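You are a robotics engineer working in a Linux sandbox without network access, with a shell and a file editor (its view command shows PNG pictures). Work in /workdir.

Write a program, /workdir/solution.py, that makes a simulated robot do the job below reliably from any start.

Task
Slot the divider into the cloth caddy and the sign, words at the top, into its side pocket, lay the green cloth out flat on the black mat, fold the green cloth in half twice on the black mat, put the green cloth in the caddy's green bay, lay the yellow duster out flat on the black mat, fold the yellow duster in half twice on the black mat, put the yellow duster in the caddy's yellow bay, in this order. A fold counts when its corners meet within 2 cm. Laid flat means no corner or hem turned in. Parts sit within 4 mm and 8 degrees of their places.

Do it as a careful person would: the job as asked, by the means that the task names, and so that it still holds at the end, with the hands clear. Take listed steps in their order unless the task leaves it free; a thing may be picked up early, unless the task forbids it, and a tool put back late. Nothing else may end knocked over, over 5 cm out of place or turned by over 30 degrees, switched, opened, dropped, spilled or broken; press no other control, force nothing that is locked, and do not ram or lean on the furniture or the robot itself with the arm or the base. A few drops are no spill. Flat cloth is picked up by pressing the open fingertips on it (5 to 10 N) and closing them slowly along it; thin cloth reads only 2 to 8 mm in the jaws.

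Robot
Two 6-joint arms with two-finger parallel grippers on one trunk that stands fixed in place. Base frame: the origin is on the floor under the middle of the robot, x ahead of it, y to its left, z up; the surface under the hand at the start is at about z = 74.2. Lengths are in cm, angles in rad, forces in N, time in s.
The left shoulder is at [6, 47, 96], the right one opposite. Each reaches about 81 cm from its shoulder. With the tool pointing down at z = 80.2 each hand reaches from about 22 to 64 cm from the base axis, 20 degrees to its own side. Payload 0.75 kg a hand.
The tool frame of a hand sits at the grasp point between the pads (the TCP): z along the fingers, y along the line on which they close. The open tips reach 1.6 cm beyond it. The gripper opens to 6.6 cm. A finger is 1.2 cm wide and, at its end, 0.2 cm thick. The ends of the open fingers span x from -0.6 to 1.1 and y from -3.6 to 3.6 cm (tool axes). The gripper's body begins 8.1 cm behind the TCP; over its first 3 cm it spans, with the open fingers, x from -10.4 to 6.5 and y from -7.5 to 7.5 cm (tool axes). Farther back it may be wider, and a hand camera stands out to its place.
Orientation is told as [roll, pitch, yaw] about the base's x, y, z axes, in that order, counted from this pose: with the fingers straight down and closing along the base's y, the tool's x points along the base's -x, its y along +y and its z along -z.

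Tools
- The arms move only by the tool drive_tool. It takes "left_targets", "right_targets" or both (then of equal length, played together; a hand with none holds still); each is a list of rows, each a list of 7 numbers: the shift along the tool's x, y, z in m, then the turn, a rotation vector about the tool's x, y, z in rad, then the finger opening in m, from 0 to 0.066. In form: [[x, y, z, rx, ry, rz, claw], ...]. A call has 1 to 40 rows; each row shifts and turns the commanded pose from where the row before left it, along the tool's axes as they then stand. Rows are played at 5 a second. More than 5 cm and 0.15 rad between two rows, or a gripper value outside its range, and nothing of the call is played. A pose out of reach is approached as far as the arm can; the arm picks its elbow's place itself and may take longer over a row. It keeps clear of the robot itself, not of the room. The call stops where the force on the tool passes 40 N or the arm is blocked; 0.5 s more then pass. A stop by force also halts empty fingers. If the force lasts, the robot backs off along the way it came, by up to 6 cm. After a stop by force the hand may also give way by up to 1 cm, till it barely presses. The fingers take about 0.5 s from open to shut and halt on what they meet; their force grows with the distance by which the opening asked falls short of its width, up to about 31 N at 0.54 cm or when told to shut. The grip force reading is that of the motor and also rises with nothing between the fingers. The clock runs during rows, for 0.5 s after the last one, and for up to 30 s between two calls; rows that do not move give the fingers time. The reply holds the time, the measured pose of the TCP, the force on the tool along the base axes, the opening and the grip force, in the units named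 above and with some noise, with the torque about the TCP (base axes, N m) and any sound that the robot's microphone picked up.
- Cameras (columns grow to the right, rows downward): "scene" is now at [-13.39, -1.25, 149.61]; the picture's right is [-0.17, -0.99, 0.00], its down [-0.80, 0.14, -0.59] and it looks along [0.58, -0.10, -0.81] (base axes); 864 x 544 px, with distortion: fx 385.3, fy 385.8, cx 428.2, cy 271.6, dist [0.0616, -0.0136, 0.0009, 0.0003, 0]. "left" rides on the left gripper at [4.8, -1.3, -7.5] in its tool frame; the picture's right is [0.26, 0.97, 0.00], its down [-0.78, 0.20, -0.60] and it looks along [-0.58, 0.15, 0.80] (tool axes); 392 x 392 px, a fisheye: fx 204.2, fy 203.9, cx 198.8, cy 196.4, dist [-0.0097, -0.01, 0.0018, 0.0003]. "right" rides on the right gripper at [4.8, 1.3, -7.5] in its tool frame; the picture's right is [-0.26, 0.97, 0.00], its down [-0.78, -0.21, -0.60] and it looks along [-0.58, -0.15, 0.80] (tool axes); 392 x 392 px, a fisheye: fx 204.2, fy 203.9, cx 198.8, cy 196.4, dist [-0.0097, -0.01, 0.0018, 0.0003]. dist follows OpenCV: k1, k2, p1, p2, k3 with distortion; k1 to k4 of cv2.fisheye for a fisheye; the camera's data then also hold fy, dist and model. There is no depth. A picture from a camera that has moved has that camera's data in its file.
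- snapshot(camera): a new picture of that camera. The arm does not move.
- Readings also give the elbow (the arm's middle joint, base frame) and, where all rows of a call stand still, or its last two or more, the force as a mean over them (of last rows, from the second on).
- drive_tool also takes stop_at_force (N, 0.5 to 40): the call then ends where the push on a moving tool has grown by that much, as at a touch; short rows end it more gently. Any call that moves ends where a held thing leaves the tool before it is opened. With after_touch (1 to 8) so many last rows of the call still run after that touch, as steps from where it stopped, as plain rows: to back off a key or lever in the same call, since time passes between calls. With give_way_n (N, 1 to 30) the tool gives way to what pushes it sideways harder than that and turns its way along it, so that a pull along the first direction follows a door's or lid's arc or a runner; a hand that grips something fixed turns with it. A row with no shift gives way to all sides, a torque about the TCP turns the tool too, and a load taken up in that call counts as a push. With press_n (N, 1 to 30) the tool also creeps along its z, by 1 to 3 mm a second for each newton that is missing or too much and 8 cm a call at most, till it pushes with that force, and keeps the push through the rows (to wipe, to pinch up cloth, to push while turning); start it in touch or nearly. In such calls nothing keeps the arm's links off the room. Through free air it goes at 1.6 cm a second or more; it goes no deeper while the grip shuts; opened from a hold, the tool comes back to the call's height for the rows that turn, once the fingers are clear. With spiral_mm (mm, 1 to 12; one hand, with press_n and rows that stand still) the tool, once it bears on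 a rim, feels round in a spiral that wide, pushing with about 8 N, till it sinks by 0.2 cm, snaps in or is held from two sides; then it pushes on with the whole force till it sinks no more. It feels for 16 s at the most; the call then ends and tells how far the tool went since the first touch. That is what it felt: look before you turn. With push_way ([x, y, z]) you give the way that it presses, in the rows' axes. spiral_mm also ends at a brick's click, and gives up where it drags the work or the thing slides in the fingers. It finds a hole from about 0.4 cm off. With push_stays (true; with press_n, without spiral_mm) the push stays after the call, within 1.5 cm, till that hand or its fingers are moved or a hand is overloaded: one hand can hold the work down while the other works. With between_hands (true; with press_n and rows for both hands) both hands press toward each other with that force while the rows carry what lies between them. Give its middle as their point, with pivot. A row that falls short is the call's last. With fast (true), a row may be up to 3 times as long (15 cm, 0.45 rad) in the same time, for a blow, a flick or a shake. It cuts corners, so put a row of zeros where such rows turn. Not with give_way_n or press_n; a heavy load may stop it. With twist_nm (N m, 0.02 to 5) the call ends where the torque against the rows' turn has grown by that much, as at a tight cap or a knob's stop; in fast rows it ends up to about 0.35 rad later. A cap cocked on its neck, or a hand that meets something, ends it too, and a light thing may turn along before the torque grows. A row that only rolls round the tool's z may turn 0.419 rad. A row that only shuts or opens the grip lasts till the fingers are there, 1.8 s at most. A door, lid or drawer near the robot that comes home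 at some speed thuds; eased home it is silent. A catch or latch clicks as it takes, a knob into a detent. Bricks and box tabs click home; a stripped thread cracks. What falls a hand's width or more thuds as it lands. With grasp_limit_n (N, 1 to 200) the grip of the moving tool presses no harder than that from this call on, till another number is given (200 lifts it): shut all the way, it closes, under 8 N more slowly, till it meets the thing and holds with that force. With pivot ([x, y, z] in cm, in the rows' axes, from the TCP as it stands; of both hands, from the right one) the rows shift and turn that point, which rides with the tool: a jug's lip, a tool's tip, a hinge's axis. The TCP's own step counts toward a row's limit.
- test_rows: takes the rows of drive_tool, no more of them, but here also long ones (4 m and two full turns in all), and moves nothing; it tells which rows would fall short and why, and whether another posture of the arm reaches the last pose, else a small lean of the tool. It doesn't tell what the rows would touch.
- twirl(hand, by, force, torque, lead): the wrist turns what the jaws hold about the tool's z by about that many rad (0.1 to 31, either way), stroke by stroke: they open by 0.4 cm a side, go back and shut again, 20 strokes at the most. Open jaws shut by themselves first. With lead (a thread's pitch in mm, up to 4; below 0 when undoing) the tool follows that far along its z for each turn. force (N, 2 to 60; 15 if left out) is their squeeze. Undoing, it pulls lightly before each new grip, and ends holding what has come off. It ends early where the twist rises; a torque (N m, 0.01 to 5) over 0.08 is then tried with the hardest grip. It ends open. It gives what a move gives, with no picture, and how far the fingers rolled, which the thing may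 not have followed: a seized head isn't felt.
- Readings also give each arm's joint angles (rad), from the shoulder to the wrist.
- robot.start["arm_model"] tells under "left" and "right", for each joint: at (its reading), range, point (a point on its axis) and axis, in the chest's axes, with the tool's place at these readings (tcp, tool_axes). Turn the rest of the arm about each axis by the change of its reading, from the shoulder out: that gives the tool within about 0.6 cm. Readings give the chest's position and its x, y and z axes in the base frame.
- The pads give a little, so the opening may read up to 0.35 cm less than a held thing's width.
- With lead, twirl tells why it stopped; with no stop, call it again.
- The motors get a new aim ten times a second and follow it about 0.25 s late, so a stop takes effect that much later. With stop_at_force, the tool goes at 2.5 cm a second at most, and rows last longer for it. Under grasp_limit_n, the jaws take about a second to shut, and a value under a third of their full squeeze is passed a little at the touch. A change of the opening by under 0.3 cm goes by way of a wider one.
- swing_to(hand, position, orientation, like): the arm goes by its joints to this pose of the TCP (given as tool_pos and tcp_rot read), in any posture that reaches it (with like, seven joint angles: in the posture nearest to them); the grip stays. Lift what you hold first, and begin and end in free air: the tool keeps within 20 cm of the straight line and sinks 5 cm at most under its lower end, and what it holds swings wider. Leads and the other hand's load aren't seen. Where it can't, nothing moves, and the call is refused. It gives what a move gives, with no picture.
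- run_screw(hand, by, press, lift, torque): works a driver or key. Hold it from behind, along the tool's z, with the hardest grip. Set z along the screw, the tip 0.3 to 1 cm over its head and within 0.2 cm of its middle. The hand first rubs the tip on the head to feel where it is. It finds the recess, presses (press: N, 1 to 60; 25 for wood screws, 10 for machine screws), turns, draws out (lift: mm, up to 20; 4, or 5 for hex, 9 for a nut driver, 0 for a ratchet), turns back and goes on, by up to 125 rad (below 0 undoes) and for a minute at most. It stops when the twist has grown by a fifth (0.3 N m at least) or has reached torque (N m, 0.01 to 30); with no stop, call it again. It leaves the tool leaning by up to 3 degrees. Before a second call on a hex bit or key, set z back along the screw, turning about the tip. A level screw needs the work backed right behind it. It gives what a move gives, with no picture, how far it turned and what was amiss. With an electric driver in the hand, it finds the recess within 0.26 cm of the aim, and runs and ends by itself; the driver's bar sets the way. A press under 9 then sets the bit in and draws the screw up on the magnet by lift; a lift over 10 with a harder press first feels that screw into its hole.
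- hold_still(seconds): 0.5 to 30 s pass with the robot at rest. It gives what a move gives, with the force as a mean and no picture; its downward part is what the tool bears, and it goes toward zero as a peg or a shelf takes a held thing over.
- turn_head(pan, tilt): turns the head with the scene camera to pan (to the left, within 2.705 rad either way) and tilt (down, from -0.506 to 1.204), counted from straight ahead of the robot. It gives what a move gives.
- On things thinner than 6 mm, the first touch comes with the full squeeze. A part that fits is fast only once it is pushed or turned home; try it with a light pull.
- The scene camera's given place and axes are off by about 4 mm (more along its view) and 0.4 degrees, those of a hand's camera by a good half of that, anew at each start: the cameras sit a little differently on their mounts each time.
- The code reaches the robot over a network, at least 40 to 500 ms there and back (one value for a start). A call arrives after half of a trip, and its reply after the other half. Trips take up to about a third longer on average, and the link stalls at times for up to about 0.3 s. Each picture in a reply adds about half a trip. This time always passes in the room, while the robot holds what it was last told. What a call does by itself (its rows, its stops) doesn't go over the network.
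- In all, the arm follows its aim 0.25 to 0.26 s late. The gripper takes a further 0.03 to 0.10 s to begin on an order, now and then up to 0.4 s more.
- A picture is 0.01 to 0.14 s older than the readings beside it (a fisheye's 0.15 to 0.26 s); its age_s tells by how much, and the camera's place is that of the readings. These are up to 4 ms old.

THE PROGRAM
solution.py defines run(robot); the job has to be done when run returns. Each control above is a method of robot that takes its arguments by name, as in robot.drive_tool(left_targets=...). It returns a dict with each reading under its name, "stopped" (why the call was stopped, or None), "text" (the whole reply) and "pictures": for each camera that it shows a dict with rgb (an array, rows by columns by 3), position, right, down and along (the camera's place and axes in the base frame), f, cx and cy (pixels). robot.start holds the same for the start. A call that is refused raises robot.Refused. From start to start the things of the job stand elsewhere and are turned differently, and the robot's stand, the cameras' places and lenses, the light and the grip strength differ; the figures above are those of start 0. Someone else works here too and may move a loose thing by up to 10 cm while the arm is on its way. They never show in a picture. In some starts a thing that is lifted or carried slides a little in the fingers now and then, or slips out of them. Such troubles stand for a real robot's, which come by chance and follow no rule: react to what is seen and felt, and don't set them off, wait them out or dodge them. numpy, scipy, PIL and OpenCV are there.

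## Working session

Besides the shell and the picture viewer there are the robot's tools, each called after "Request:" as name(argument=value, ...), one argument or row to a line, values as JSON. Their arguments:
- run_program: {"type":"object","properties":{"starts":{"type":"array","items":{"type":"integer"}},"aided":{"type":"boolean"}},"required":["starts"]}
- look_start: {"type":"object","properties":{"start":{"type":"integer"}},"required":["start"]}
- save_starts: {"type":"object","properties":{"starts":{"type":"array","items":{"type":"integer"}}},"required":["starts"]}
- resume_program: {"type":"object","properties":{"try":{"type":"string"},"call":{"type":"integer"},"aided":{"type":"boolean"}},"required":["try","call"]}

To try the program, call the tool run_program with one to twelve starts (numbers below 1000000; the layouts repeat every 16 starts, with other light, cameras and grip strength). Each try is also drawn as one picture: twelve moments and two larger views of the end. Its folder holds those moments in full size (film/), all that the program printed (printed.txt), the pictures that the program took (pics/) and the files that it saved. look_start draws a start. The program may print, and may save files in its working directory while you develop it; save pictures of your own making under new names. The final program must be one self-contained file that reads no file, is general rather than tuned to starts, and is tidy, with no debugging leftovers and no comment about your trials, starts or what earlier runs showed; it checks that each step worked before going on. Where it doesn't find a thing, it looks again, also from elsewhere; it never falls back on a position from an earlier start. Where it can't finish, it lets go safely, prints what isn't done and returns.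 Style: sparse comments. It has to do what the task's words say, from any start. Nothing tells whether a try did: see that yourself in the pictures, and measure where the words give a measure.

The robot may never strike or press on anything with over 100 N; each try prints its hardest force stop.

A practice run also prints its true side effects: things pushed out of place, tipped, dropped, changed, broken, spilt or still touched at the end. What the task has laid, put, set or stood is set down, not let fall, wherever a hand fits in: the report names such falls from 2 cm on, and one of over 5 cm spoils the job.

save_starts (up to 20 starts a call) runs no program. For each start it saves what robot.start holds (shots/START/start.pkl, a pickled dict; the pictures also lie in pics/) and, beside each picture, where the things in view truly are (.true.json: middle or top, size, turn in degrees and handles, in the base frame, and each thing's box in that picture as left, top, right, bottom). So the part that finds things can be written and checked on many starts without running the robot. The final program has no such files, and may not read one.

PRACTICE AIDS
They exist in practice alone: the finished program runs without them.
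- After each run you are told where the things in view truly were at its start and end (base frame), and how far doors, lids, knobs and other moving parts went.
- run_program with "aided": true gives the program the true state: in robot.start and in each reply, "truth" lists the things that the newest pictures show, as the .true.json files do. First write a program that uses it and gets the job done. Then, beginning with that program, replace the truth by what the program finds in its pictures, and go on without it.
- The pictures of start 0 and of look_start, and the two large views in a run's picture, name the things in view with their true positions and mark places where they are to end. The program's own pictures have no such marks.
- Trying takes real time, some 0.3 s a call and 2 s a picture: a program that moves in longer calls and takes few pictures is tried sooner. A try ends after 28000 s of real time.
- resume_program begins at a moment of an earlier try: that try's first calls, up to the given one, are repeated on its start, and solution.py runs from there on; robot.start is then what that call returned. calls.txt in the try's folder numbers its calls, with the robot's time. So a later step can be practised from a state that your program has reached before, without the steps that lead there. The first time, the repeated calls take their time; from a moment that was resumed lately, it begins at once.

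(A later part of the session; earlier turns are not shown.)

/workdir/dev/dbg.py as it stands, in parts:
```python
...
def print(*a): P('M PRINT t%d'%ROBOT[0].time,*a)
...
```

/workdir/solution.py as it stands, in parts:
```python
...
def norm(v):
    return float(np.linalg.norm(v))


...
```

Request:
run_program(
  starts=[136,137,138,139,140,141,142,143,144,145,146,147],
  aided=false,
)

```text
start 136: the program ran to its end; ended at 1727 s after 906 calls; force stops 3, the hardest at 40 N; side effects: wipes green is still touched; picture: runs/097_start136/film.png
truly, at the start (base frame, cm): red divider middle [52.8, -5.0, 76.7], turned -94.0 degrees; white sign middle [48.5, 0.2, 77.7], turned -69.0 degrees; green cloth middle [34.3, 30.1, 76.9], its own corners [[40.5, 36.7, 74.5], [31.8, 32.2, 74.3], [26.2, 25.2, 74.9], [38.2, 39.3, 77.9]], 20% lying open; black mat top [47.7, -1.5, 74.2], turned -90.0 degrees; caddy's green bay top [38.4, -31.0, 74.4], turned -90.0 degrees; yellow duster middle [63.1, 30.5, 75.7], its own corners [[66.1, 37.8, 74.1], [66.4, 25.7, 74.1], [62.4, 30.8, 77.0], [60.3, 42.2, 74.3]], 31% lying open; caddy's yellow bay top [57.6, -31.0, 74.4], turned -90.0 degrees
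truly, at the end (base frame, cm): red divider middle [48.1, -30.9, 76.9], turned -90.0 degrees; white sign middle [48.0, -41.3, 77.9], turned -180.0 degrees; green cloth middle [25.1, 46.4, 87.2], its own corners [[28.8, 52.6, 92.2], [20.2, 42.0, 73.7], [28.6, 47.2, 74.3], [26.0, 50.4, 89.3]], 16% lying open; black mat top [47.7, -1.5, 74.2], turned -90.0 degrees; caddy's green bay top [38.4, -31.0, 74.4], turned -90.0 degrees; yellow duster middle [63.1, 30.5, 75.7], its own corners [[66.1, 37.8, 74.1], [66.4, 25.7, 74.1], [62.4, 30.8, 77.0], [60.3, 42.2, 74.3]], 31% lying open; caddy's yellow bay top [57.6, -31.0, 74.4], turned -90.0 degrees; cloth caddy middle [48.0, -32.0, 76.0], turned -90.0 degrees
Done: fit the divider
Done: fit the sign
green cloth: it does not lie folded on the mat; it is laid out again
green cloth: it slipped
green cloth: fold 2 is 0.8 cm too wide; it is made again
green cloth: fold 2 is 0.8 cm too wide; it is made again
green cloth: it does not lie folded on the mat; it is laid out again
green cloth: it slipped
green cloth: it does not lie folded on the mat; it is laid out again
green cloth: it slipped
green cloth: it has caught on a finger; it is laid out again
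green cloth: it holds fast to the finger
green cloth: it has caught on a finger; it is laid out again
green cloth: it holds fast to the finger
green cloth: it has caught on a finger; it is laid out again
green cloth: it slipped
green cloth: it has caught on a finger; it is laid out again
green cloth: it slipped
green cloth: it has caught on a finger; it is laid out again
green cloth: stopped in row 2 (right hand): the force on the tool passed its limit at 40 N (the readings are from after the stop); the commanded pose is now the measured one
green cloth: it has caught on a finger; it is laid out again
green cloth: it slipped
green cloth: it has caught on a finger; it is laid out again
Stopped: Trouble('the cloth does not come off the finger')
Not done: lay out, fold and stow the green cloth
Not done: lay out, fold and stow the yellow duster
Not done: check that everything has stayed in its place

start 137: the program ran to its end; ended at 676 s after 352 calls; force stops 0; side effects: none; picture: runs/097_start137/film.png
truly, at the start (base frame, cm): red divider middle [57.9, -12.5, 76.7], turned -65.0 degrees; white sign middle [49.6, -6.8, 77.7], turned -86.0 degrees; green cloth middle [34.9, 25.7, 76.9], its own corners [[38.7, 34.0, 74.7], [31.5, 27.7, 74.3], [29.7, 17.9, 74.3], [35.9, 35.7, 77.7]], 19% lying open; black mat top [47.7, -6.5, 74.2], turned -90.0 degrees; caddy's green bay top [38.4, -36.0, 74.4], turned -90.0 degrees; yellow duster middle [56.7, 24.0, 75.5], its own corners [[58.2, 31.0, 74.1], [60.7, 19.9, 74.1], [59.5, 19.0, 77.2], [52.8, 35.1, 74.2]], 31% lying open; caddy's yellow bay top [57.6, -36.0, 74.4], turned -90.0 degrees; cloth caddy middle [48.0, -37.0, 76.0], turned -90.0 degrees
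truly, at the end (base frame, cm): red divider middle [48.1, -35.9, 76.9], turned -90.0 degrees; white sign middle [48.0, -46.3, 77.9], turned 180.0 degrees; green cloth middle [37.5, -35.9, 75.6], its own corners [[32.1, -30.1, 76.4], [30.7, -28.6, 75.3], [29.8, -30.0, 77.1], [30.6, -30.8, 76.6]], 29% lying open; black mat top [47.7, -6.5, 74.2], turned -90.0 degrees; caddy's green bay top [38.4, -36.0, 74.4], turned -90.0 degrees; yellow duster middle [58.6, -34.7, 74.9], its own corners [[53.5, -27.4, 75.4], [54.7, -27.5, 75.9], [54.6, -27.1, 75.7], [53.7, -27.1, 76.0]], 27% lying open; caddy's yellow bay top [57.6, -36.0, 74.4], turned -90.0 degrees; cloth caddy middle [48.0, -37.0, 76.0], turned -90.0 degrees
Done: fit the divider
Done: fit the sign
green cloth: fold 2 is 0.2 cm too wide; its corners may be more than 2 cm apart
Done: lay out, fold and stow the green cloth
Done: lay out, fold and stow the yellow duster
Done: check that everything has stayed in its place

start 138: the program ran to its end; ended at 1785 s after 884 calls; force stops 0; side effects: none; picture: runs/097_start138/film.png
truly, at the start (base frame, cm): red divider middle [53.1, -14.4, 76.7], turned -117.0 degrees; white sign middle [37.4, -13.2, 77.7], turned -107.0 degrees; green cloth middle [35.9, 27.9, 77.1], its own corners [[40.4, 35.6, 74.7], [33.0, 29.7, 74.3], [29.6, 21.7, 74.5], [40.9, 36.5, 77.8]], 19% lying open; black mat top [47.7, -6.5, 74.2], turned -90.0 degrees; caddy's green bay top [38.4, -36.0, 74.4], turned -90.0 degrees; yellow duster middle [56.7, 24.0, 75.5], its own corners [[58.2, 31.0, 74.1], [60.7, 19.9, 74.1], [59.5, 19.0, 77.2], [52.8, 35.1, 74.2]], 31% lying open; caddy's yellow bay top [57.6, -36.0, 74.4], turned -90.0 degrees; cloth caddy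 middle [48.0, -37.0, 76.0], turned -90.0 degrees
truly, at the end (base frame, cm): red divider middle [48.1, -35.9, 76.9], turned -90.0 degrees; white sign middle [48.1, -46.4, 77.9], turned -180.0 degrees; green cloth middle [38.0, -36.0, 75.6], its own corners [[30.7, -30.7, 75.7], [30.9, -29.3, 74.9], [32.6, -27.6, 74.8], [33.5, -28.6, 75.8]], 28% lying open; black mat top [47.7, -6.5, 74.2], turned -90.0 degrees; caddy's green bay top [38.4, -36.0, 74.4], turned -90.0 degrees; yellow duster middle [58.9, -35.6, 75.0], its own corners [[54.4, -29.2, 77.3], [53.9, -28.6, 75.7], [54.8, -27.4, 75.3], [55.5, -27.4, 75.3]], 25% lying open; caddy's yellow bay top [57.6, -36.0, 74.4], turned -90.0 degrees; cloth caddy middle [48.0, -37.0, 76.0], turned -90.0 degrees
Done: fit the divider
Done: fit the sign
green cloth: it is not where it was seen
green cloth: fold 2 is 0.6 cm too wide; it is made again
green cloth: it does not lie folded on the mat; it is laid out again
green cloth: it slipped
green cloth: fold 2 is 0.4 cm too wide; its corners may be more than 2 cm apart
Done: lay out, fold and stow the green cloth
yellow duster: it slipped
yellow duster: it does not lie folded on the mat; it is laid out again
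yellow duster: it slipped
yellow duster: it slipped
yellow duster: it slipped
yellow duster: fold 2 is 1.4 cm too wide; it is made again
yellow duster: it slipped
Done: lay out, fold and stow the yellow duster
Done: check that everything has stayed in its place

start 139: the program ran to its end; ended at 929 s after 463 calls; force stops 0; side effects: none; picture: runs/097_start139/film.png
truly, at the start (base frame, cm): red divider middle [44.3, -0.7, 76.7], turned -91.0 degrees; white sign middle [54.5, -16.9, 77.7], turned -75.0 degrees; green cloth middle [37.9, 28.5, 77.0], its own corners [[42.5, 36.0, 74.4], [34.8, 30.4, 74.3], [31.6, 21.8, 74.3], [40.4, 38.1, 77.6]], 18% lying open; caddy's green bay top [38.4, -36.0, 74.4], turned -90.0 degrees; yellow duster middle [56.7, 24.0, 75.5], its own corners [[58.2, 31.0, 74.1], [60.7, 19.9, 74.1], [59.5, 19.0, 77.2], [52.8, 35.1, 74.2]], 31% lying open; caddy's yellow bay top [57.6, -36.0, 74.4], turned -90.0 degrees
truly, at the end (base frame, cm): red divider middle [48.1, -36.1, 76.9], turned -90.0 degrees; white sign middle [48.1, -46.4, 77.9], turned 180.0 degrees; green cloth middle [37.6, -35.4, 75.6], its own corners [[31.8, -28.4, 74.7], [29.8, -29.9, 75.8], [30.3, -29.2, 76.5], [32.0, -28.7, 76.7]], 27% lying open; black mat top [47.7, -6.5, 74.2], turned -90.0 degrees; caddy's green bay top [38.4, -36.0, 74.4], turned -90.0 degrees; yellow duster middle [59.3, -35.7, 75.0], its own corners [[54.0, -28.0, 75.3], [55.2, -28.8, 75.3], [56.1, -27.1, 75.3], [55.4, -27.5, 75.5]], 27% lying open; caddy's yellow bay top [57.6, -36.0, 74.4], turned -90.0 degrees; cloth caddy middle [48.0, -37.0, 76.0], turned -90.0 degrees
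Done: fit the divider
Done: fit the sign
green cloth: it slipped
green cloth: fold 2 is 0.8 cm too wide; it is made again
green cloth: fold 2 is 0.4 cm too wide; its corners may be more than 2 cm apart
Done: lay out, fold and stow the green cloth
Done: lay out, fold and stow the yellow duster
Done: check that everything has stayed in its place

start 140: the program ran to its end; ended at 1422 s after 576 calls; force stops 0; side effects: none; picture: runs/097_start140/film.png
truly, at the start (base frame, cm): red divider middle [54.9, -1.1, 76.7], turned -95.0 degrees; white sign middle [53.3, -18.8, 77.7], turned -119.0 degrees; green cloth middle [38.3, 17.8, 76.9], its own corners [[44.6, 23.9, 74.6], [36.1, 20.5, 74.3], [30.8, 12.3, 74.5], [44.4, 26.4, 77.9]], 19% lying open; black mat top [47.7, -6.5, 74.2], turned -90.0 degrees; caddy's green bay top [38.4, -36.0, 74.4], turned -90.0 degrees; yellow duster middle [56.7, 24.0, 75.5], its own corners [[58.2, 31.0, 74.1], [60.7, 19.9, 74.1], [59.5, 19.0, 77.2], [52.8, 35.1, 74.2]], 31% lying open; caddy's yellow bay top [57.6, -36.0, 74.4], turned -90.0 degrees; cloth caddy middle [48.0, -37.0, 76.0], turned -90.0 degrees
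truly, at the end (base frame, cm): red divider middle [48.0, -36.1, 76.9], turned -90.0 degrees; white sign middle [48.0, -46.3, 77.9], turned 180.0 degrees; green cloth middle [38.0, -37.3, 75.6], its own corners [[32.9, -29.4, 74.7], [31.4, -30.7, 76.0], [30.8, -31.4, 75.8], [31.0, -31.4, 75.1]], 28% lying open; black mat top [47.7, -6.5, 74.2], turned -90.0 degrees; caddy's green bay top [38.3, -36.0, 74.4], turned -90.0 degrees; yellow duster middle [58.4, -34.6, 75.0], its own corners [[53.4, -27.5, 75.9], [53.9, -27.2, 76.2], [54.1, -27.1, 76.0], [54.2, -27.5, 76.0]], 26% lying open; caddy's yellow bay top [57.5, -36.0, 74.4], turned -90.0 degrees; cloth caddy middle [47.9, -37.0, 76.0], turned -90.0 degrees
Done: fit the divider
Done: fit the sign
green cloth: it does not lie folded on the mat; it is laid out again
green cloth: it slipped
green cloth: it slipped
Done: lay out, fold and stow the green cloth
yellow duster: it slipped
Done: lay out, fold and stow the yellow duster
Done: check that everything has stayed in its place

start 141: the program ran to its end; ended at 2026 s after 1059 calls; force stops 2, the hardest at 40 N; side effects: none; picture: runs/097_start141/film.png
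truly, at the start (base frame, cm): red divider middle [47.3, 8.9, 76.7], turned -74.0 degrees; white sign middle [39.6, -7.8, 77.7], turned -89.0 degrees; green cloth middle [35.8, 35.8, 76.9], its own corners [[39.2, 44.3, 74.5], [32.0, 37.4, 74.3], [30.4, 28.5, 74.3], [37.3, 45.7, 78.0]], 19% lying open; black mat top [47.7, 3.5, 74.2], turned -90.0 degrees; caddy's green bay top [38.4, -26.0, 74.4], turned -90.0 degrees; yellow duster middle [62.2, 33.0, 75.6], its own corners [[64.2, 41.1, 74.1], [66.0, 28.5, 74.1], [61.8, 31.9, 77.7], [58.2, 44.5, 74.1]], 33% lying open; caddy's yellow bay top [57.6, -26.0, 74.4], turned -90.0 degrees; cloth caddy middle [48.0, -27.0, 76.0], turned -90.0 degrees
truly, at the end (base frame, cm): red divider middle [48.2, -25.8, 76.9], turned -90.0 degrees; white sign middle [48.2, -36.2, 77.9], turned 180.0 degrees; green cloth middle [37.0, -26.9, 75.6], its own corners [[31.7, -20.4, 76.9], [29.9, -23.1, 78.1], [29.9, -20.8, 77.3], [30.2, -19.9, 75.1]], 28% lying open; black mat top [47.7, 3.5, 74.2], turned -90.0 degrees; caddy's green bay top [38.5, -26.0, 74.4], turned -90.0 degrees; yellow duster middle [58.1, -25.2, 75.1], its own corners [[51.6, -18.5, 76.2], [54.5, -18.1, 77.5], [53.9, -17.5, 75.4], [53.2, -18.8, 75.8]], 27% lying open; caddy's yellow bay top [57.7, -25.9, 74.4], turned -90.0 degrees; cloth caddy middle [48.1, -27.0, 76.0], turned -90.0 degrees
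Done: fit the divider
Done: fit the sign
green cloth: it slipped
green cloth: fold 2 is 0.0 cm too wide; its corners may be more than 2 cm apart
Done: lay out, fold and stow the green cloth
yellow duster: it is not where it was seen
yellow duster: fold 1 is 0.6 cm too wide; it is made again
yellow duster: stopped in row 4 (left hand): the force on the tool passed its limit at 40 N (the readings are from after the stop); the commanded pose is now the measured one
yellow duster: fold 1 is 0.0 cm too wide; its corners may be more than 2 cm apart
yellow duster: stopped in row 5 (left hand): the force on the tool passed its limit at 40 N (the readings are from after the stop); the commanded pose is now the measured one
yellow duster: fold 1 is 0.6 cm too wide; it is made again
yellow duster: fold 2 is 0.4 cm too wide; its corners may be more than 2 cm apart
yellow duster: it does not lie folded in its bay; it is laid out again
yellow duster: fold 2 is 1.0 cm too wide; its corners may be more than 2 cm apart
Done: lay out, fold and stow the yellow duster
Done: check that everything has stayed in its place

start 142: the program ran to its end; ended at 1908 s after 882 calls; force stops 0; side effects: none; picture: runs/097_start142/film.png
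truly, at the start (base frame, cm): red divider middle [54.3, -2.1, 76.7], turned -76.0 degrees; white sign middle [47.5, -6.7, 77.7], turned -93.0 degrees; green cloth middle [37.2, 26.4, 76.9], its own corners [[41.3, 34.3, 74.6], [34.1, 28.4, 74.3], [31.5, 18.8, 74.3], [39.6, 36.3, 78.5]], 18% lying open; black mat top [47.7, -6.5, 74.2], turned -90.0 degrees; caddy's green bay top [38.4, -36.0, 74.4], turned -90.0 degrees; yellow duster middle [56.7, 24.0, 75.5], its own corners [[58.2, 31.0, 74.1], [60.7, 19.9, 74.1], [59.5, 19.0, 77.2], [52.8, 35.1, 74.2]], 31% lying open; caddy's yellow bay top [57.6, -36.0, 74.4], turned -90.0 degrees; cloth caddy middle [48.0, -37.0, 76.0], turned -90.0 degrees
truly, at the end (base frame, cm): red divider middle [48.0, -35.9, 76.9], turned -90.0 degrees; white sign middle [48.0, -46.3, 77.9], turned 180.0 degrees; green cloth middle [37.1, -36.3, 75.6], its own corners [[31.2, -30.3, 77.4], [30.7, -29.2, 74.7], [29.7, -30.7, 76.4], [29.7, -30.7, 77.1]], 27% lying open; black mat top [47.7, -6.5, 74.2], turned -90.0 degrees; caddy's green bay top [38.4, -36.0, 74.4], turned -90.0 degrees; yellow duster middle [57.7, -34.9, 74.9], its own corners [[52.5, -28.6, 76.5], [51.8, -28.4, 74.9], [52.2, -27.7, 76.0], [54.2, -27.1, 75.9]], 28% lying open; caddy's yellow bay top [57.6, -36.0, 74.4], turned -90.0 degrees; cloth caddy middle [48.0, -37.0, 76.0], turned -90.0 degrees
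Done: fit the divider
Done: fit the sign
Done: lay out, fold and stow the green cloth
yellow duster: fold 2 is 0.1 cm too wide; its corners may be more than 2 cm apart
yellow duster: it does not lie folded in its bay; it is laid out again
yellow duster: fold 2 is 1.6 cm too wide; it is made again
yellow duster: it slipped
yellow duster: it slipped
yellow duster: fold 2 is 0.8 cm too wide; it is made again
yellow duster: fold 2 is 0.4 cm too wide; its corners may be more than 2 cm apart
Done: lay out, fold and stow the yellow duster
Done: check that everything has stayed in its place

start 143: the program ran to its end; ended at 3122 s after 1310 calls; force stops 0; side effects: none; picture: runs/097_start143/film.png
truly, at the start (base frame, cm): red divider middle [48.2, 9.0, 76.7], turned -80.0 degrees; white sign middle [39.5, -6.8, 77.7], turned -110.0 degrees; green cloth middle [35.2, 38.9, 77.0], its own corners [[40.9, 45.8, 74.4], [32.3, 41.6, 74.3], [28.6, 33.0, 74.3], [39.4, 47.8, 77.1]], 18% lying open; black mat top [47.7, 3.5, 74.2], turned -90.0 degrees; caddy's green bay top [38.4, -26.0, 74.4], turned -90.0 degrees; yellow duster middle [61.2, 33.9, 75.7], its own corners [[62.8, 41.0, 74.1], [65.8, 29.6, 74.1], [62.3, 34.1, 78.4], [55.6, 44.5, 74.1]], 29% lying open; caddy's yellow bay top [57.6, -26.0, 74.4], turned -90.0 degrees; cloth caddy middle [48.0, -27.0, 76.0], turned -90.0 degrees
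truly, at the end (base frame, cm): red divider middle [48.0, -26.2, 76.9], turned -90.0 degrees; white sign middle [48.1, -36.4, 77.9], turned -180.0 degrees; green cloth middle [38.6, -25.6, 75.7], its own corners [[31.4, -19.3, 75.7], [32.8, -19.0, 76.4], [34.1, -17.4, 74.8], [32.6, -18.4, 75.4]], 28% lying open; black mat top [47.7, 3.5, 74.2], turned -90.0 degrees; caddy's green bay top [38.4, -26.1, 74.4], turned -90.0 degrees; yellow duster middle [58.5, -25.1, 75.2], its own corners [[53.2, -17.8, 75.5], [52.0, -21.6, 74.9], [55.7, -17.2, 76.9], [53.9, -17.5, 76.8]], 27% lying open; caddy's yellow bay top [57.6, -26.1, 74.4], turned -90.0 degrees; cloth caddy middle [48.0, -27.1, 76.0], turned -90.0 degrees
Done: fit the divider
Done: fit the sign
green cloth: fold 2 is 1.0 cm too wide; it is made again
green cloth: fold 2 is 0.8 cm too wide; it is made again
Done: lay out, fold and stow the green cloth
yellow duster: it slipped
yellow duster: it slipped
yellow duster: it slipped
yellow duster: fold 1 is 0.1 cm too wide; its corners may be more than 2 cm apart
yellow duster: fold 2 is 0.5 cm too wide; it is made again
yellow duster: fold 1 is 0.0 cm too wide; its corners may be more than 2 cm apart
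yellow duster: fold 2 is 1.1 cm too wide; it is made again
yellow duster: it slipped
yellow duster: fold 2 is 1.0 cm too wide; its corners may be more than 2 cm apart
Done: lay out, fold and stow the yellow duster
Done: check that everything has stayed in its place

start 144: the program ran to its end; ended at 633 s after 338 calls; force stops 0; side effects: none; picture: runs/097_start144/film.png
truly, at the start (base frame, cm): red divider middle [49.1, -4.4, 76.7], turned -99.0 degrees; white sign middle [39.9, -11.1, 77.7], turned -113.0 degrees; green cloth middle [36.3, 24.5, 76.8], its own corners [[39.5, 33.0, 74.5], [32.6, 26.1, 74.3], [31.8, 15.7, 74.4], [36.8, 34.6, 78.0]], 19% lying open; black mat top [47.7, -6.5, 74.2], turned -90.0 degrees; caddy's green bay top [38.4, -36.0, 74.4], turned -90.0 degrees; yellow duster middle [56.7, 24.0, 75.5], its own corners [[58.2, 31.0, 74.1], [60.7, 19.9, 74.1], [59.5, 19.0, 77.2], [52.8, 35.1, 74.2]], 31% lying open; caddy's yellow bay top [57.6, -36.0, 74.4], turned -90.0 degrees; cloth caddy middle [48.0, -37.0, 76.0], turned -90.0 degrees
truly, at the end (base frame, cm): red divider middle [48.1, -35.9, 76.9], turned -90.0 degrees; white sign middle [48.1, -46.4, 77.9], turned -180.0 degrees; green cloth middle [38.1, -36.5, 75.5], its own corners [[30.9, -31.3, 76.1], [30.8, -29.5, 75.2], [31.8, -29.3, 74.7], [32.9, -30.1, 76.1]], 27% lying open; black mat top [47.7, -6.5, 74.2], turned -90.0 degrees; caddy's green bay top [38.4, -36.0, 74.4], turned -90.0 degrees; yellow duster middle [58.7, -34.6, 74.8], its own corners [[54.5, -28.1, 76.1], [54.5, -27.9, 76.1], [52.6, -27.1, 76.7], [54.7, -27.5, 76.7]], 28% lying open; caddy's yellow bay top [57.6, -36.0, 74.4], turned -90.0 degrees; cloth caddy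 middle [48.0, -37.0, 76.0], turned -90.0 degrees
Done: fit the divider
Done: fit the sign
Done: lay out, fold and stow the green cloth
yellow duster: it slipped
yellow duster: it is not where it was seen
yellow duster: fold 1 is 0.0 cm too wide; its corners may be more than 2 cm apart
yellow duster: fold 2 is 0.2 cm too wide; its corners may be more than 2 cm apart
Done: lay out, fold and stow the yellow duster
Done: check that everything has stayed in its place

start 145: the program ran to its end; ended at 2500 s after 1192 calls; force stops 2, the hardest at 40 N; side effects: none; picture: runs/097_start145/film.png
truly, at the start (base frame, cm): red divider middle [52.1, -8.3, 76.7], turned -116.0 degrees; white sign middle [42.7, -10.6, 77.7], turned -76.0 degrees; green cloth middle [37.0, 18.4, 77.0], its own corners [[42.8, 25.4, 74.6], [33.9, 20.5, 74.3], [29.9, 11.3, 74.8], [40.1, 28.1, 79.7]], 20% lying open; black mat top [47.7, -6.5, 74.2], turned -90.0 degrees; caddy's green bay top [38.4, -36.0, 74.4], turned -90.0 degrees; yellow duster middle [56.7, 24.0, 75.5], its own corners [[58.2, 31.0, 74.1], [60.7, 20.0, 74.1], [59.5, 19.0, 77.2], [52.7, 35.1, 74.2]], 31% lying open; caddy's yellow bay top [57.6, -36.0, 74.4], turned -90.0 degrees; cloth caddy middle [48.0, -37.0, 76.0], turned -90.0 degrees
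truly, at the end (base frame, cm): red divider middle [48.1, -35.9, 76.9], turned -90.0 degrees; white sign middle [48.2, -46.2, 77.9], turned -180.0 degrees; green cloth middle [38.1, -36.6, 75.7], its own corners [[30.8, -31.3, 76.1], [32.8, -30.0, 77.4], [32.3, -29.0, 74.7], [30.2, -30.2, 75.3]], 28% lying open; black mat top [47.7, -6.5, 74.2], turned -90.0 degrees; caddy's green bay top [38.5, -36.0, 74.4], turned -90.0 degrees; yellow duster middle [58.7, -35.6, 74.9], its own corners [[52.9, -28.1, 75.6], [52.1, -30.8, 74.8], [55.7, -27.8, 76.7], [52.9, -27.8, 74.5]], 27% lying open; caddy's yellow bay top [57.7, -36.0, 74.4], turned -90.0 degrees; cloth caddy middle [48.1, -37.0, 76.0], turned -90.0 degrees
Done: fit the divider
Done: fit the sign
green cloth: fold 2 is 0.4 cm too wide; its corners may be more than 2 cm apart
Done: lay out, fold and stow the green cloth
yellow duster: it slipped
yellow duster: it slipped
yellow duster: fold 2 is 1.0 cm too wide; it is made again
yellow duster: it is not where it was seen
yellow duster: stopped in row 13 (left hand): the arm was blocked; the commanded pose is now the measured one
yellow duster: stopped in row 9 (left hand): the arm was blocked; the commanded pose is now the measured one
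yellow duster: it has caught on a finger; it is laid out again
yellow duster: it holds fast to the finger
yellow duster: it has caught on a finger; it is laid out again
yellow duster: stopped in row 11 (left hand): the force on the tool passed its limit at 40 N (the readings are from after the stop); the commanded pose is now the measured one
yellow duster: fold 2 is 1.9 cm too wide; it is made again
yellow duster: fold 2 is 1.8 cm too wide; it is made again
yellow duster: fold 1 is 0.8 cm too wide; it is made again
yellow duster: fold 2 is 3.5 cm too wide; it is made again
yellow duster: fold 1 is 0.6 cm too wide; its corners may be more than 2 cm apart
yellow duster: fold 2 is 1.4 cm too wide; its corners may be more than 2 cm apart
Done: lay out, fold and stow the yellow duster
Done: check that everything has stayed in its place

start 146: the program ran to its end; ended at 891 s after 416 calls; force stops 0; side effects: none; picture: runs/097_start146/film.png
truly, at the start (base frame, cm): red divider middle [54.6, -0.7, 76.7], turned -90.0 degrees; white sign middle [50.0, 8.1, 77.7], turned -125.0 degrees; green cloth middle [38.3, 35.3, 77.0], its own corners [[44.4, 42.5, 74.8], [35.5, 38.2, 74.3], [31.3, 28.3, 74.3], [43.6, 43.6, 78.7]], 19% lying open; black mat top [47.7, 3.5, 74.2], turned -90.0 degrees; caddy's green bay top [38.4, -26.0, 74.4], turned -90.0 degrees; yellow duster middle [56.7, 34.0, 75.5], its own corners [[58.2, 41.0, 74.1], [60.7, 30.0, 74.1], [59.5, 29.0, 77.2], [52.7, 45.1, 74.2]], 31% lying open; caddy's yellow bay top [57.6, -26.0, 74.4], turned -90.0 degrees; light switch middle [78.7, -65.0, 115.0], turned to 9.0 degrees (shut -9.0, open 9.0)
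truly, at the end (base frame, cm): red divider middle [48.1, -26.0, 76.9], turned -90.0 degrees; white sign middle [48.0, -36.2, 77.9], turned -180.0 degrees; green cloth middle [38.2, -25.5, 75.6], its own corners [[31.3, -19.3, 75.8], [32.4, -18.2, 76.0], [33.1, -17.8, 74.8], [31.5, -19.2, 75.2]], 27% lying open; black mat top [47.7, 3.5, 74.2], turned -90.0 degrees; caddy's green bay top [38.4, -26.0, 74.4], turned -90.0 degrees; yellow duster middle [58.3, -25.9, 74.9], its own corners [[53.2, -19.6, 76.2], [53.1, -19.4, 75.4], [52.3, -18.0, 74.5], [53.9, -17.1, 75.1]], 28% lying open; caddy's yellow bay top [57.6, -26.0, 74.4], turned -90.0 degrees; cloth caddy middle [48.0, -27.0, 76.0], turned -90.0 degrees
truly, parts that move: light switch turns from -9 (shut) to 9 (open) degrees: 9 at the start, 9 to 9 on the way, 9 at the end
Done: fit the divider
Done: fit the sign
green cloth: it slipped
green cloth: fold 2 is 0.2 cm too wide; its corners may be more than 2 cm apart
Done: lay out, fold and stow the green cloth
Done: lay out, fold and stow the yellow duster
Done: check that everything has stayed in its place

start 147: the program ran to its end; ended at 3090 s after 1492 calls; force stops 1, the hardest at 40 N; side effects: none; picture: runs/097_start147/film.png
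truly, at the start (base frame, cm): red divider middle [53.5, 7.5, 76.7], turned -82.0 degrees; white sign middle [49.8, -9.1, 77.7], turned -130.0 degrees; green cloth middle [37.9, 29.4, 76.9], its own corners [[43.7, 36.2, 74.7], [35.7, 32.0, 74.3], [30.5, 24.0, 74.4], [44.0, 36.7, 76.0]], 19% lying open; black mat top [47.7, 3.5, 74.2], turned -90.0 degrees; caddy's green bay top [38.4, -26.0, 74.4], turned -90.0 degrees; yellow duster middle [56.7, 34.0, 75.5], its own corners [[58.2, 41.0, 74.1], [60.7, 29.9, 74.1], [59.5, 29.0, 77.2], [52.8, 45.1, 74.2]], 31% lying open; caddy's yellow bay top [57.6, -26.0, 74.4], turned -90.0 degrees; cloth caddy middle [48.0, -27.0, 76.0], turned -90.0 degrees
truly, at the end (base frame, cm): red divider middle [48.0, -26.1, 76.9], turned -90.0 degrees; white sign middle [48.1, -36.4, 77.9], turned 180.0 degrees; green cloth middle [38.1, -27.0, 75.6], its own corners [[30.6, -21.0, 75.8], [31.6, -20.1, 77.0], [32.8, -19.8, 74.7], [30.8, -21.0, 75.2]], 27% lying open; black mat top [47.7, 3.5, 74.2], turned -90.0 degrees; caddy's green bay top [38.4, -26.0, 74.4], turned -90.0 degrees; yellow duster middle [59.0, -26.2, 75.2], its own corners [[56.8, -17.1, 76.2], [53.0, -20.4, 75.2], [56.1, -18.8, 76.4], [53.6, -18.9, 75.0]], 27% lying open; caddy's yellow bay top [57.6, -26.0, 74.4], turned -90.0 degrees; cloth caddy middle [48.0, -27.0, 76.0], turned -90.0 degrees
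Done: fit the divider
Done: fit the sign
green cloth: fold 2 is 0.6 cm too wide; it is made again
green cloth: it slipped
Done: lay out, fold and stow the green cloth
yellow duster: fold 1 is 0.5 cm too wide; it is made again
yellow duster: it has caught on a finger; it is laid out again
yellow duster: fold 1 is 0.1 cm too wide; its corners may be more than 2 cm apart
yellow duster: fold 2 is 1.3 cm too wide; it is made again
yellow duster: fold 2 is 1.1 cm too wide; it is made again
yellow duster: it slipped
yellow duster: stopped in row 3 (left hand): the force on the tool passed its limit at 40 N (the readings are from after the stop); the commanded pose is now the measured one
yellow duster: stopped in row 11 (right hand): the arm was blocked; the commanded pose is now the measured one
yellow duster: it slipped
yellow duster: fold 2 is 1.4 cm too wide; it is made again
yellow duster: it does not lie folded on the mat; it is laid out again
yellow duster: fold 1 is 0.3 cm too wide; its corners may be more than 2 cm apart
yellow duster: fold 2 is 1.2 cm too wide; its corners may be more than 2 cm apart
Done: lay out, fold and stow the yellow duster
Done: check that everything has stayed in its place
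```

```bash
cd /workdir && cp solution.py dev/old/solution_097.py && cp -r src dev/old/src_097 && ls runs/097_start137 runs/097_start137/pics | head -40 && cat > dev/endc.py <<'EOF'
import numpy as np, itertools
D={137:([[32.1,-30.1,76.4],[30.7,-28.6,75.3],[29.8,-30.0,77.1],[30.6,-30.8,76.6]],[[53.5,-27.4,75.4],[54.7,-27.5,75.9],[54.6,-27.1,75.7],[53.7,-27.1,76.0]]),
138:([[30.7,-30.7,75.7],[30.9,-29.3,74.9],[32.6,-27.6,74.8],[33.5,-28.6,75.8]],[[54.4,-29.2,77.3],[53.9,-28.6,75.7],[54.8,-27.4,75.3],[55.5,-27.4,75.3]]),
139:([[31.8,-28.4,74.7],[29.8,-29.9,75.8],[30.3,-29.2,76.5],[32.0,-28.7,76.7]],[[54.0,-28.0,75.3],[55.2,-28.8,75.3],[56.1,-27.1,75.3],[55.4,-27.5,75.5]]),
140:([[32.9,-29.4,74.7],[31.4,-30.7,76.0],[30.8,-31.4,75.8],[31.0,-31.4,75.1]],[[53.4,-27.5,75.9],[53.9,-27.2,76.2],[54.1,-27.1,76.0],[54.2,-27.5,76.0]]),
141:([[31.7,-20.4,76.9],[29.9,-23.1,78.1],[29.9,-20.8,77.3],[30.2,-19.9,75.1]],[[51.6,-18.5,76.2],[54.5,-18.1,77.5],[53.9,-17.5,75.4],[53.2,-18.8,75.8]]),
142:([[31.2,-30.3,77.4],[30.7,-29.2,74.7],[29.7,-30.7,76.4],[29.7,-30.7,77.1]],[[52.5,-28.6,76.5],[51.8,-28.4,74.9],[52.2,-27.7,76.0],[54.2,-27.1,75.9]]),
143:([[31.4,-19.3,75.7],[32.8,-19.0,76.4],[34.1,-17.4,74.8],[32.6,-18.4,75.4]],[[53.2,-17.8,75.5],[52.0,-21.6,74.9],[55.7,-17.2,76.9],[53.9,-17.5,76.8]]),
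144:([[30.9,-31.3,76.1],[30.8,-29.5,75.2],[31.8,-29.3,74.7],[32.9,-30.1,76.1]],[[54.5,-28.1,76.1],[54.5,-27.9,76.1],[52.6,-27.1,76.7],[54.7,-27.5,76.7]]),
145:([[30.8,-31.3,76.1],[32.8,-30.0,77.4],[32.3,-29.0,74.7],[30.2,-30.2,75.3]],[[52.9,-28.1,75.6],[52.1,-30.8,74.8],[55.7,-27.8,76.7],[52.9,-27.8,74.5]]),
146:([[31.3,-19.3,75.8],[32.4,-18.2,76.0],[33.1,-17.8,74.8],[31.5,-19.2,75.2]],[[53.2,-19.6,76.2],[53.1,-19.4,75.4],[52.3,-18.0,74.5],[53.9,-17.1,75.1]]),
147:([[30.6,-21.0,75.8],[31.6,-20.1,77.0],[32.8,-19.8,74.7],[30.8,-21.0,75.2]],[[56.8,-17.1,76.2],[53.0,-20.4,75.2],[56.1,-18.8,76.4],[53.6,-18.9,75.0]])}
def m(c):
    c=np.array(c); d=lambda i,j,k=2:np.linalg.norm((c[i]-c[j])[:k])
    P=list(itertools.combinations(range(4),2))
    return 'XY %.1f 3D %.1f mid %.1f mid3 %.1f pairs %.1f'%(max(d(*p) for p in P),max(d(*p,3) for p in P),np.linalg.norm((c-c.mean(0))[:,:2],axis=1).max(),np.linalg.norm((c-c.mean(0)),axis=1).max(),min(max(d(0,1),d(2,3)),max(d(0,3),d(1,2))))
if __name__=='__main__':
  for k,(g,y) in D.items(): print(k,'G',m(g),'| Y',m(y))
EOF
python dev/endc.py
```

```text
runs/097_start137:
calls.txt
film
film.png
pics
printed.txt
solution.py

runs/097_start137/pics:
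000_left.json
000_left.png
000_right.json
000_right.png
000_scene.json
000_scene.png
003_scene.json
003_scene.png
005_left.json
005_left.png
008_left.json
008_left.png
010_left.json
010_left.png
012_left.json
012_left.png
015_left.json
015_left.png
019_right.json
019_right.png
021_right.json
021_right.png
023_right.json
023_right.png
026_right.json
026_right.png
028_right.json
028_right.png
031_scene.json
031_scene.png
037_right.json
137 G XY 2.3 3D 2.6 mid 1.3 mid3 1.7 pairs 1.7 | Y XY 1.2 3D 1.3 mid 0.6 mid3 0.7 pairs 0.4
138 G XY 3.6 3D 3.7 mid 2.1 mid3 2.1 pairs 1.4 | Y XY 2.1 3D 2.9 mid 1.1 mid3 1.8 pairs 0.8
139 G XY 2.5 3D 2.7 mid 1.5 mid3 1.6 pairs 0.9 | Y XY 2.3 3D 2.3 mid 1.2 mid3 1.2 pairs 1.4
140 G XY 2.9 3D 3.1 mid 1.9 mid3 2.0 pairs 2.0 | Y XY 0.8 3D 0.8 mid 0.5 mid3 0.5 pairs 0.6
141 G XY 3.2 3D 4.4 mid 2.1 mid3 2.5 pairs 2.3 | Y XY 2.9 3D 3.2 mid 1.7 mid3 1.8 pairs 1.6
142 G XY 1.8 3D 3.0 mid 1.1 mid3 2.0 pairs 1.2 | Y XY 2.7 3D 2.9 mid 1.7 mid3 1.7 pairs 2.1
143 G XY 3.3 3D 3.4 mid 1.8 mid3 1.9 pairs 1.8 | Y XY 5.7 3D 6.1 mid 3.5 mid3 3.7 pairs 4.0
144 G XY 2.3 3D 2.6 mid 1.4 mid3 1.5 pairs 1.8 | Y XY 2.1 3D 2.2 mid 1.6 mid3 1.6 pairs 2.1
145 G XY 2.7 3D 3.3 mid 1.4 mid3 2.0 pairs 1.3 | Y XY 4.7 3D 5.1 mid 2.5 mid3 2.8 pairs 2.8
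146 G XY 2.3 3D 2.5 mid 1.3 mid3 1.5 pairs 0.8 | Y XY 2.6 3D 2.8 mid 1.6 mid3 1.6 pairs 1.8
147 G XY 2.5 3D 2.7 mid 1.5 mid3 1.8 pairs 1.2 | Y XY 5.0 3D 5.1 mid 2.6 mid3 2.6 pairs 3.7
```

View /workdir/runs/097_start137/film.png

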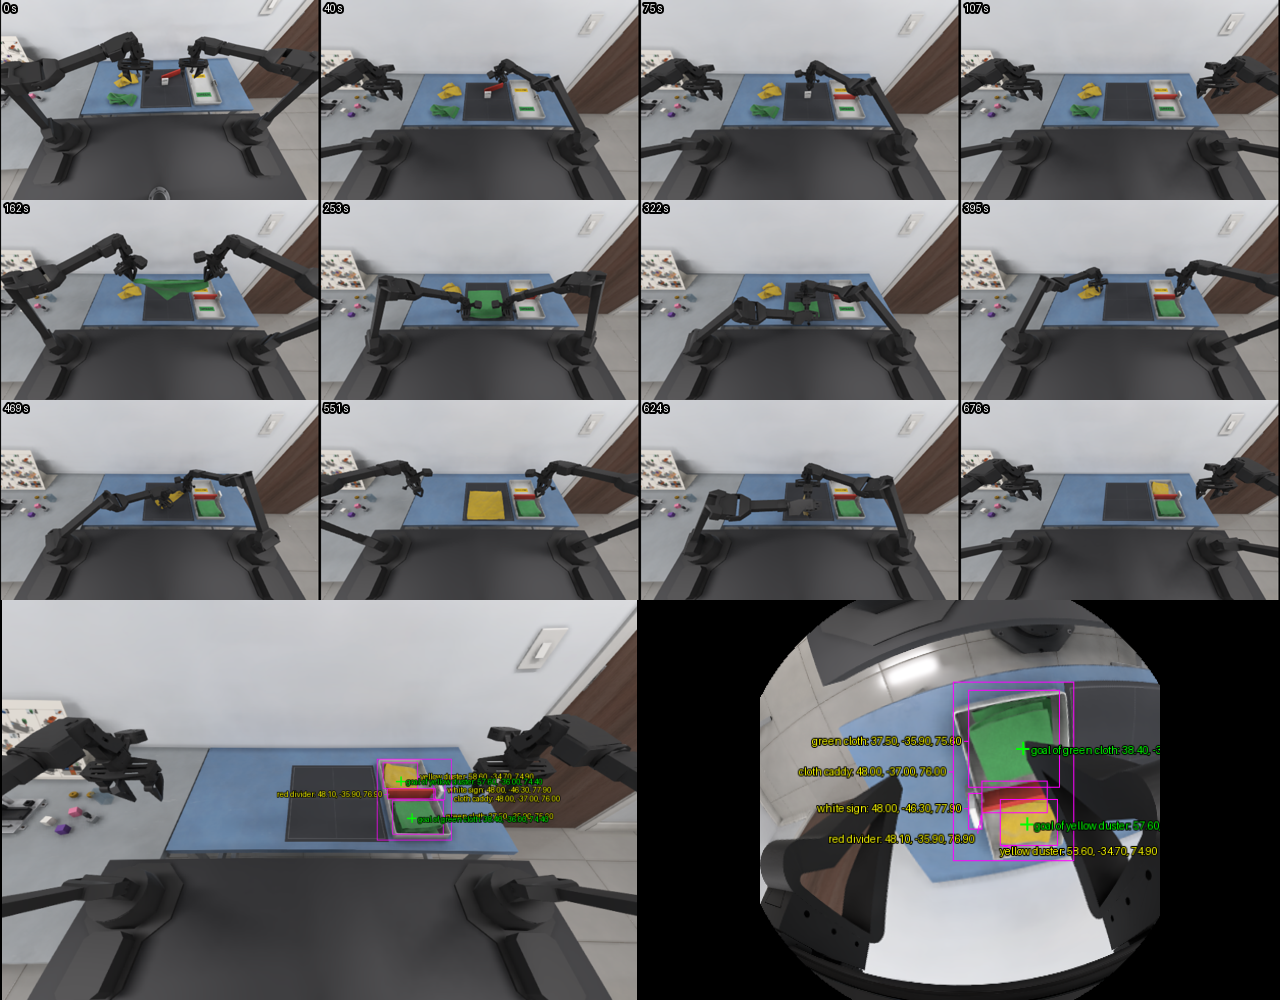

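```bash
cd /workdir && cat dev/y4.py; ls -d runs/08[4-9]* runs/09* | sed 's/_start.*//' | uniq -c; cat dev/dbg.py | head -90; ls dev/p_*.py
```

```text
import glob,json,numpy as np,sys
np.set_printoptions(precision=1,suppress=True,linewidth=200)
for colour in 'gy':
  out=[]
  for d in sorted(glob.glob('runs/08[689]_*')+glob.glob('runs/096_*')+sum([glob.glob(f'runs/{r}_*') for r in sys.argv[1:]],[])):
    try: R=[json.loads(l) for l in open(d+'/rec.jsonl')]
    except Exception: continue
    R=[r for r in R if r['colour']==colour and r.get('c') and r['tag'] in('flat','flat0','flat1','f1','f2','stow')]
    for i in range(1,len(R)-1):
        f,a,b=R[i-1:i+2]
        if a['tag']=='f1' and b['tag']=='f2':
            c=np.array(a['c']); e=np.array(b['c'])
            k=np.argsort(-c[:,1]); L=sorted(k[:2],key=lambda i:c[i,2]); Rr=sorted(k[2:],key=lambda i:c[i,2])
            if max(np.linalg.norm(e[i,:2]-e[j,:2]) for i in range(4) for j in range(4))>8: continue
            u=c[L].mean(0)[:2]-c[Rr].mean(0)[:2]; u/=np.linalg.norm(u); A=np.array([[u[1],-u[0]],u])
            o1=[A@(c[p[0]]-c[p[1]])[:2] for p in (L,Rr)]; o1[1][1]*=-1
            o2=[(e[p[0]]-e[p[1]])[:2] for p in (L,Rr)]
            s=R[i+2] if i+2<len(R) and R[i+2]['tag']=='stow' else None
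            o3=[(np.array(s['c'])[p[0]]-np.array(s['c'])[p[1]])[:2] for p in (L,Rr)] if s else None
            out.append((np.mean(o1,0),np.mean(o2,0),d[5:],o1,o2,(e[L].mean(0)-e[Rr].mean(0))[:2],o3,a['box'],a.get('X')))
  out.sort(key=lambda r:r[0][0])
  print(colour,len(out))
  if colour=='g':
    for r in out: print(r[2].replace('_start',' '),'f1 in-out',r[0],'f2',r[1],'L',r[4][0],'R',r[4][1],'L-R',r[5],'stow',None if r[6] is None else np.mean(r[6],0),np.array(r[7]))
  x=np.array([r[0] for r in out]); y=np.array([r[1] for r in out]); print(np.round(np.corrcoef(np.c_[x,y].T),2).tolist(), y.mean(0), y.std(0), np.mean([r[5] for r in out],0), np.std([r[5] for r in out],0))
      1 runs/084
      1 runs/085
     12 runs/086
      1 runs/087
     12 runs/088
     12 runs/089
      1 runs/090
      1 runs/091
      1 runs/092
      1 runs/093
      1 runs/094
      1 runs/095
     12 runs/096
     12 runs/097


import pickle, time, os, json, sys, builtins
np.set_printoptions(precision=2, suppress=True, linewidth=170, legacy='1.25')
def P(*a):
    with open('log.txt','a') as f: builtins.print(*a, file=f)
def print(*a): P('M PRINT t%d'%ROBOT[0].time,*a)
class _Counting:
    def __init__(self,robot): self._r=robot; self.n=0; self.truth={}; self.start=robot.start; self.Refused=robot.Refused; self.time=robot.start.get('time',0)
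    def __getattr__(self,name):
        f=getattr(self._r,name)
        def g(**k):
            self.n+=1
            r=f(**k)
            self.time=r.get('time',self.time)
            for t in r.get('truth') or []: self.truth[t['name']]=t
            return r
        return g
ROBOT=[None]; TOP=[None]; WALL=time.time()
START=int(re.findall(r'start(\d+)',os.getcwd()+'start0')[0])
class X: until=99999
VARY={}
def guarded(fn):
    def run(robot):
        import traceback
        ROBOT[0]=_Counting(robot)
        try: fn(ROBOT[0])
        except Exception: P(traceback.format_exc()); builtins.print('CRASH')
    return run
def T(name): return ROBOT[0].truth.get({GREEN:'green cloth',YELLOW:'yellow duster'}.get(name,name))
_k=[0]
def save(name,im):
    _k[0]+=1; cv2.imwrite(f'd{ROBOT[0].n:04d}_{_k[0]:03d}_{name}.png',np.ascontiguousarray(im[:,:,::-1]))
def dots(im,px,c=(255,0,255),r=1):
    for q in np.reshape(px,(-1,2)):
        if abs(q).max()<5000: cv2.circle(im,(int(round(q[0])),int(round(q[1]))),r,c,-1)
    return im
def my_corners(w,c):
    t=T(c); m=T('black mat')
    if t is None or m is None: return None
    return np.array(t['own_corners'])+at(w.mat.pos[:2]-np.array(m['top'])[:2],0.0)
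def keep(v,c,colour,tag):
    with open(f'h{ROBOT[0].n:04d}_{tag}.pkl','wb') as f: pickle.dump(({k:x for k,x in v.__dict__.items() if k!='tool'},c,colour),f)
def record(f,tag,**k):
    c=my_corners(f.world,f.colour)
    d=dict(tag=tag,n=ROBOT[0].n,t=ROBOT[0].time,colour='gy'[f.colour==YELLOW],c=None if c is None else np.round(c,2).tolist(),X={k:getattr(X,k) for k in VARY},tips=[np.round(a.pose.tip,2).tolist() for a in f.rig.arms],w=[a.width for a in f.rig.arms],**k)
    with open('rec.jsonl','a') as g: builtins.print(json.dumps(d),file=g)
def measure(f,tag,o=None):
    c=my_corners(f.world,f.colour); t=T(f.colour)
    box=None if o is None else np.round(sorted(cv2.minAreaRect(o.points.astype(np.float32))[1]),2)
    fill=None if o is None else round(o.area/box[0]/box[1],3)
    if c is None: return P('M','gy'[f.colour==YELLOW],tag,ROBOT[0].n,'t%d'%ROBOT[0].time,'box',box,fill)
    if tag[:4]=='flat': r='open %.2f sides %s z %s'%(t['lies_open'],np.round([norm(c[k]-c[k-1]) for k in range(4)],1),np.round(c[:,2]-74.2,1))
    elif tag=='f1':
        pairs=min((((0,1),(2,3)),((0,3),(1,2))),key=lambda p:sum(norm(c[a]-c[b]) for a,b in p))
        pairs=sorted([sorted([c[a],c[b]],key=lambda q:q[2]) for a,b in pairs],key=lambda p:-p[0][1])
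        r='WORST %.1f '%max(norm(a-b) for a,b in pairs)+' '.join(str(np.round(b-a,1)) for a,b in pairs)
    else:
        d=c[np.argsort(c[:,2])]
        r='XY %.1f 3d %.1f '%(max(norm((a-b)[:2]) for a in c for b in c),max(norm(a-b) for a in c for b in c))+' '.join(str(np.round(q-d[0],1)) for q in d[1:])
    ref=f.world.mat.pos if tag!='stow' else f.world.bay(f.colour).pos
    P('M','gy'[f.colour==YELLOW],tag,ROBOT[0].n,'t%d'%ROBOT[0].time,r,'box',box,fill,'at',np.round((c.mean(0)-ref)[:2],1))
    record(f,tag,box=None if box is None else box.tolist(),fill=fill)
def hook(cls,name,before=None,after=None):
    raw=cls.__dict__[name]; static=isinstance(raw,staticmethod); fn=raw.__func__ if static else raw
    def wrapped(*a,**k):
        if before: before(*a,**k)
        r=fn(*a,**k)
        if after:
            try: after(r,*a,**k)
            except Exception as e: P('HOOK FAILED',name,repr(e))
        return r
    setattr(cls,name,staticmethod(wrapped) if static else wrapped)
def _play(r,rig,*a,**k):
    x=[l for l in rig.reply['text'].split('\n') if not l.startswith(('left_','right_','chest','head','time','stops so')) and 'joints allow' not in l and "row's line" not in l]
    if x or 'refused' in (r or ''): P('   !',ROBOT[0].n,rig.reply['time'],x,r if 'refused' in (r or '') else '')
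hook(Rig,'play',after=_play)
def _until(*a,**k):
    if ROBOT[0].time>X.until: raise Trouble('time')
def _find(o,h,v,colour,*a):
    w=h.world; t=T(colour)
    P('LOOK',ROBOT[0].n,'t',ROBOT[0].time,'wall',round(time.time()-WALL),'held',[a.name for a in h.held],'area',round(o.area/28**2,2),t and (t['lies_open'],t['own_corners']),'apart',[round(float(h.apart(a,v,colour)),1) for a in h.rig.arms])
    sub=Plan(o.centre-23,o.centre+23,46/320); im=sample(v.rgb,v.project(at(sub.xy,SURFACE))).copy()
    for q in o.corners: cv2.circle(im,tuple(int(x) for x in sub.cell(q.xy)[::-1]),int(3+6*q.quality),(255,0,0),1)
    c=my_corners(w,colour)
    if c is not None: dots(im,sub.cell(c)[:,::-1],r=2)
    save('look',im[::-1,::-1]); keep(v,c,colour,'look')
hook(Hands,'watch',before=_until); hook(Hands,'find',after=_find)
hook(Hands,'snagged',after=lambda r,h,v,c: r and (save('snag',v.rgb),P('M SNAG',r.name,ROBOT[0].n)))
hook(Hands,'grasped',before=lambda h,ps,st:[P('   pinched',p.arm.name,p.arm.width,'at',p.point,p.arm.pose.tip-p.pose.tip,p.arm.force,ROBOT[0].time) for p in ps])
dev/p_c.py
dev/p_calib.py
dev/p_contact.py
dev/p_e.py
dev/p_g.py
dev/p_h.py
dev/p_k.py
dev/p_look.py
dev/p_o.py
dev/p_plates.py
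dev/p_play.py
dev/p_r.py
dev/p_r0.py
dev/p_s.py
dev/p_t.py
dev/p_u.py
dev/p_v.py
dev/p_w.py
dev/p_x.py
dev/p_y.py
dev/p_z.py
```

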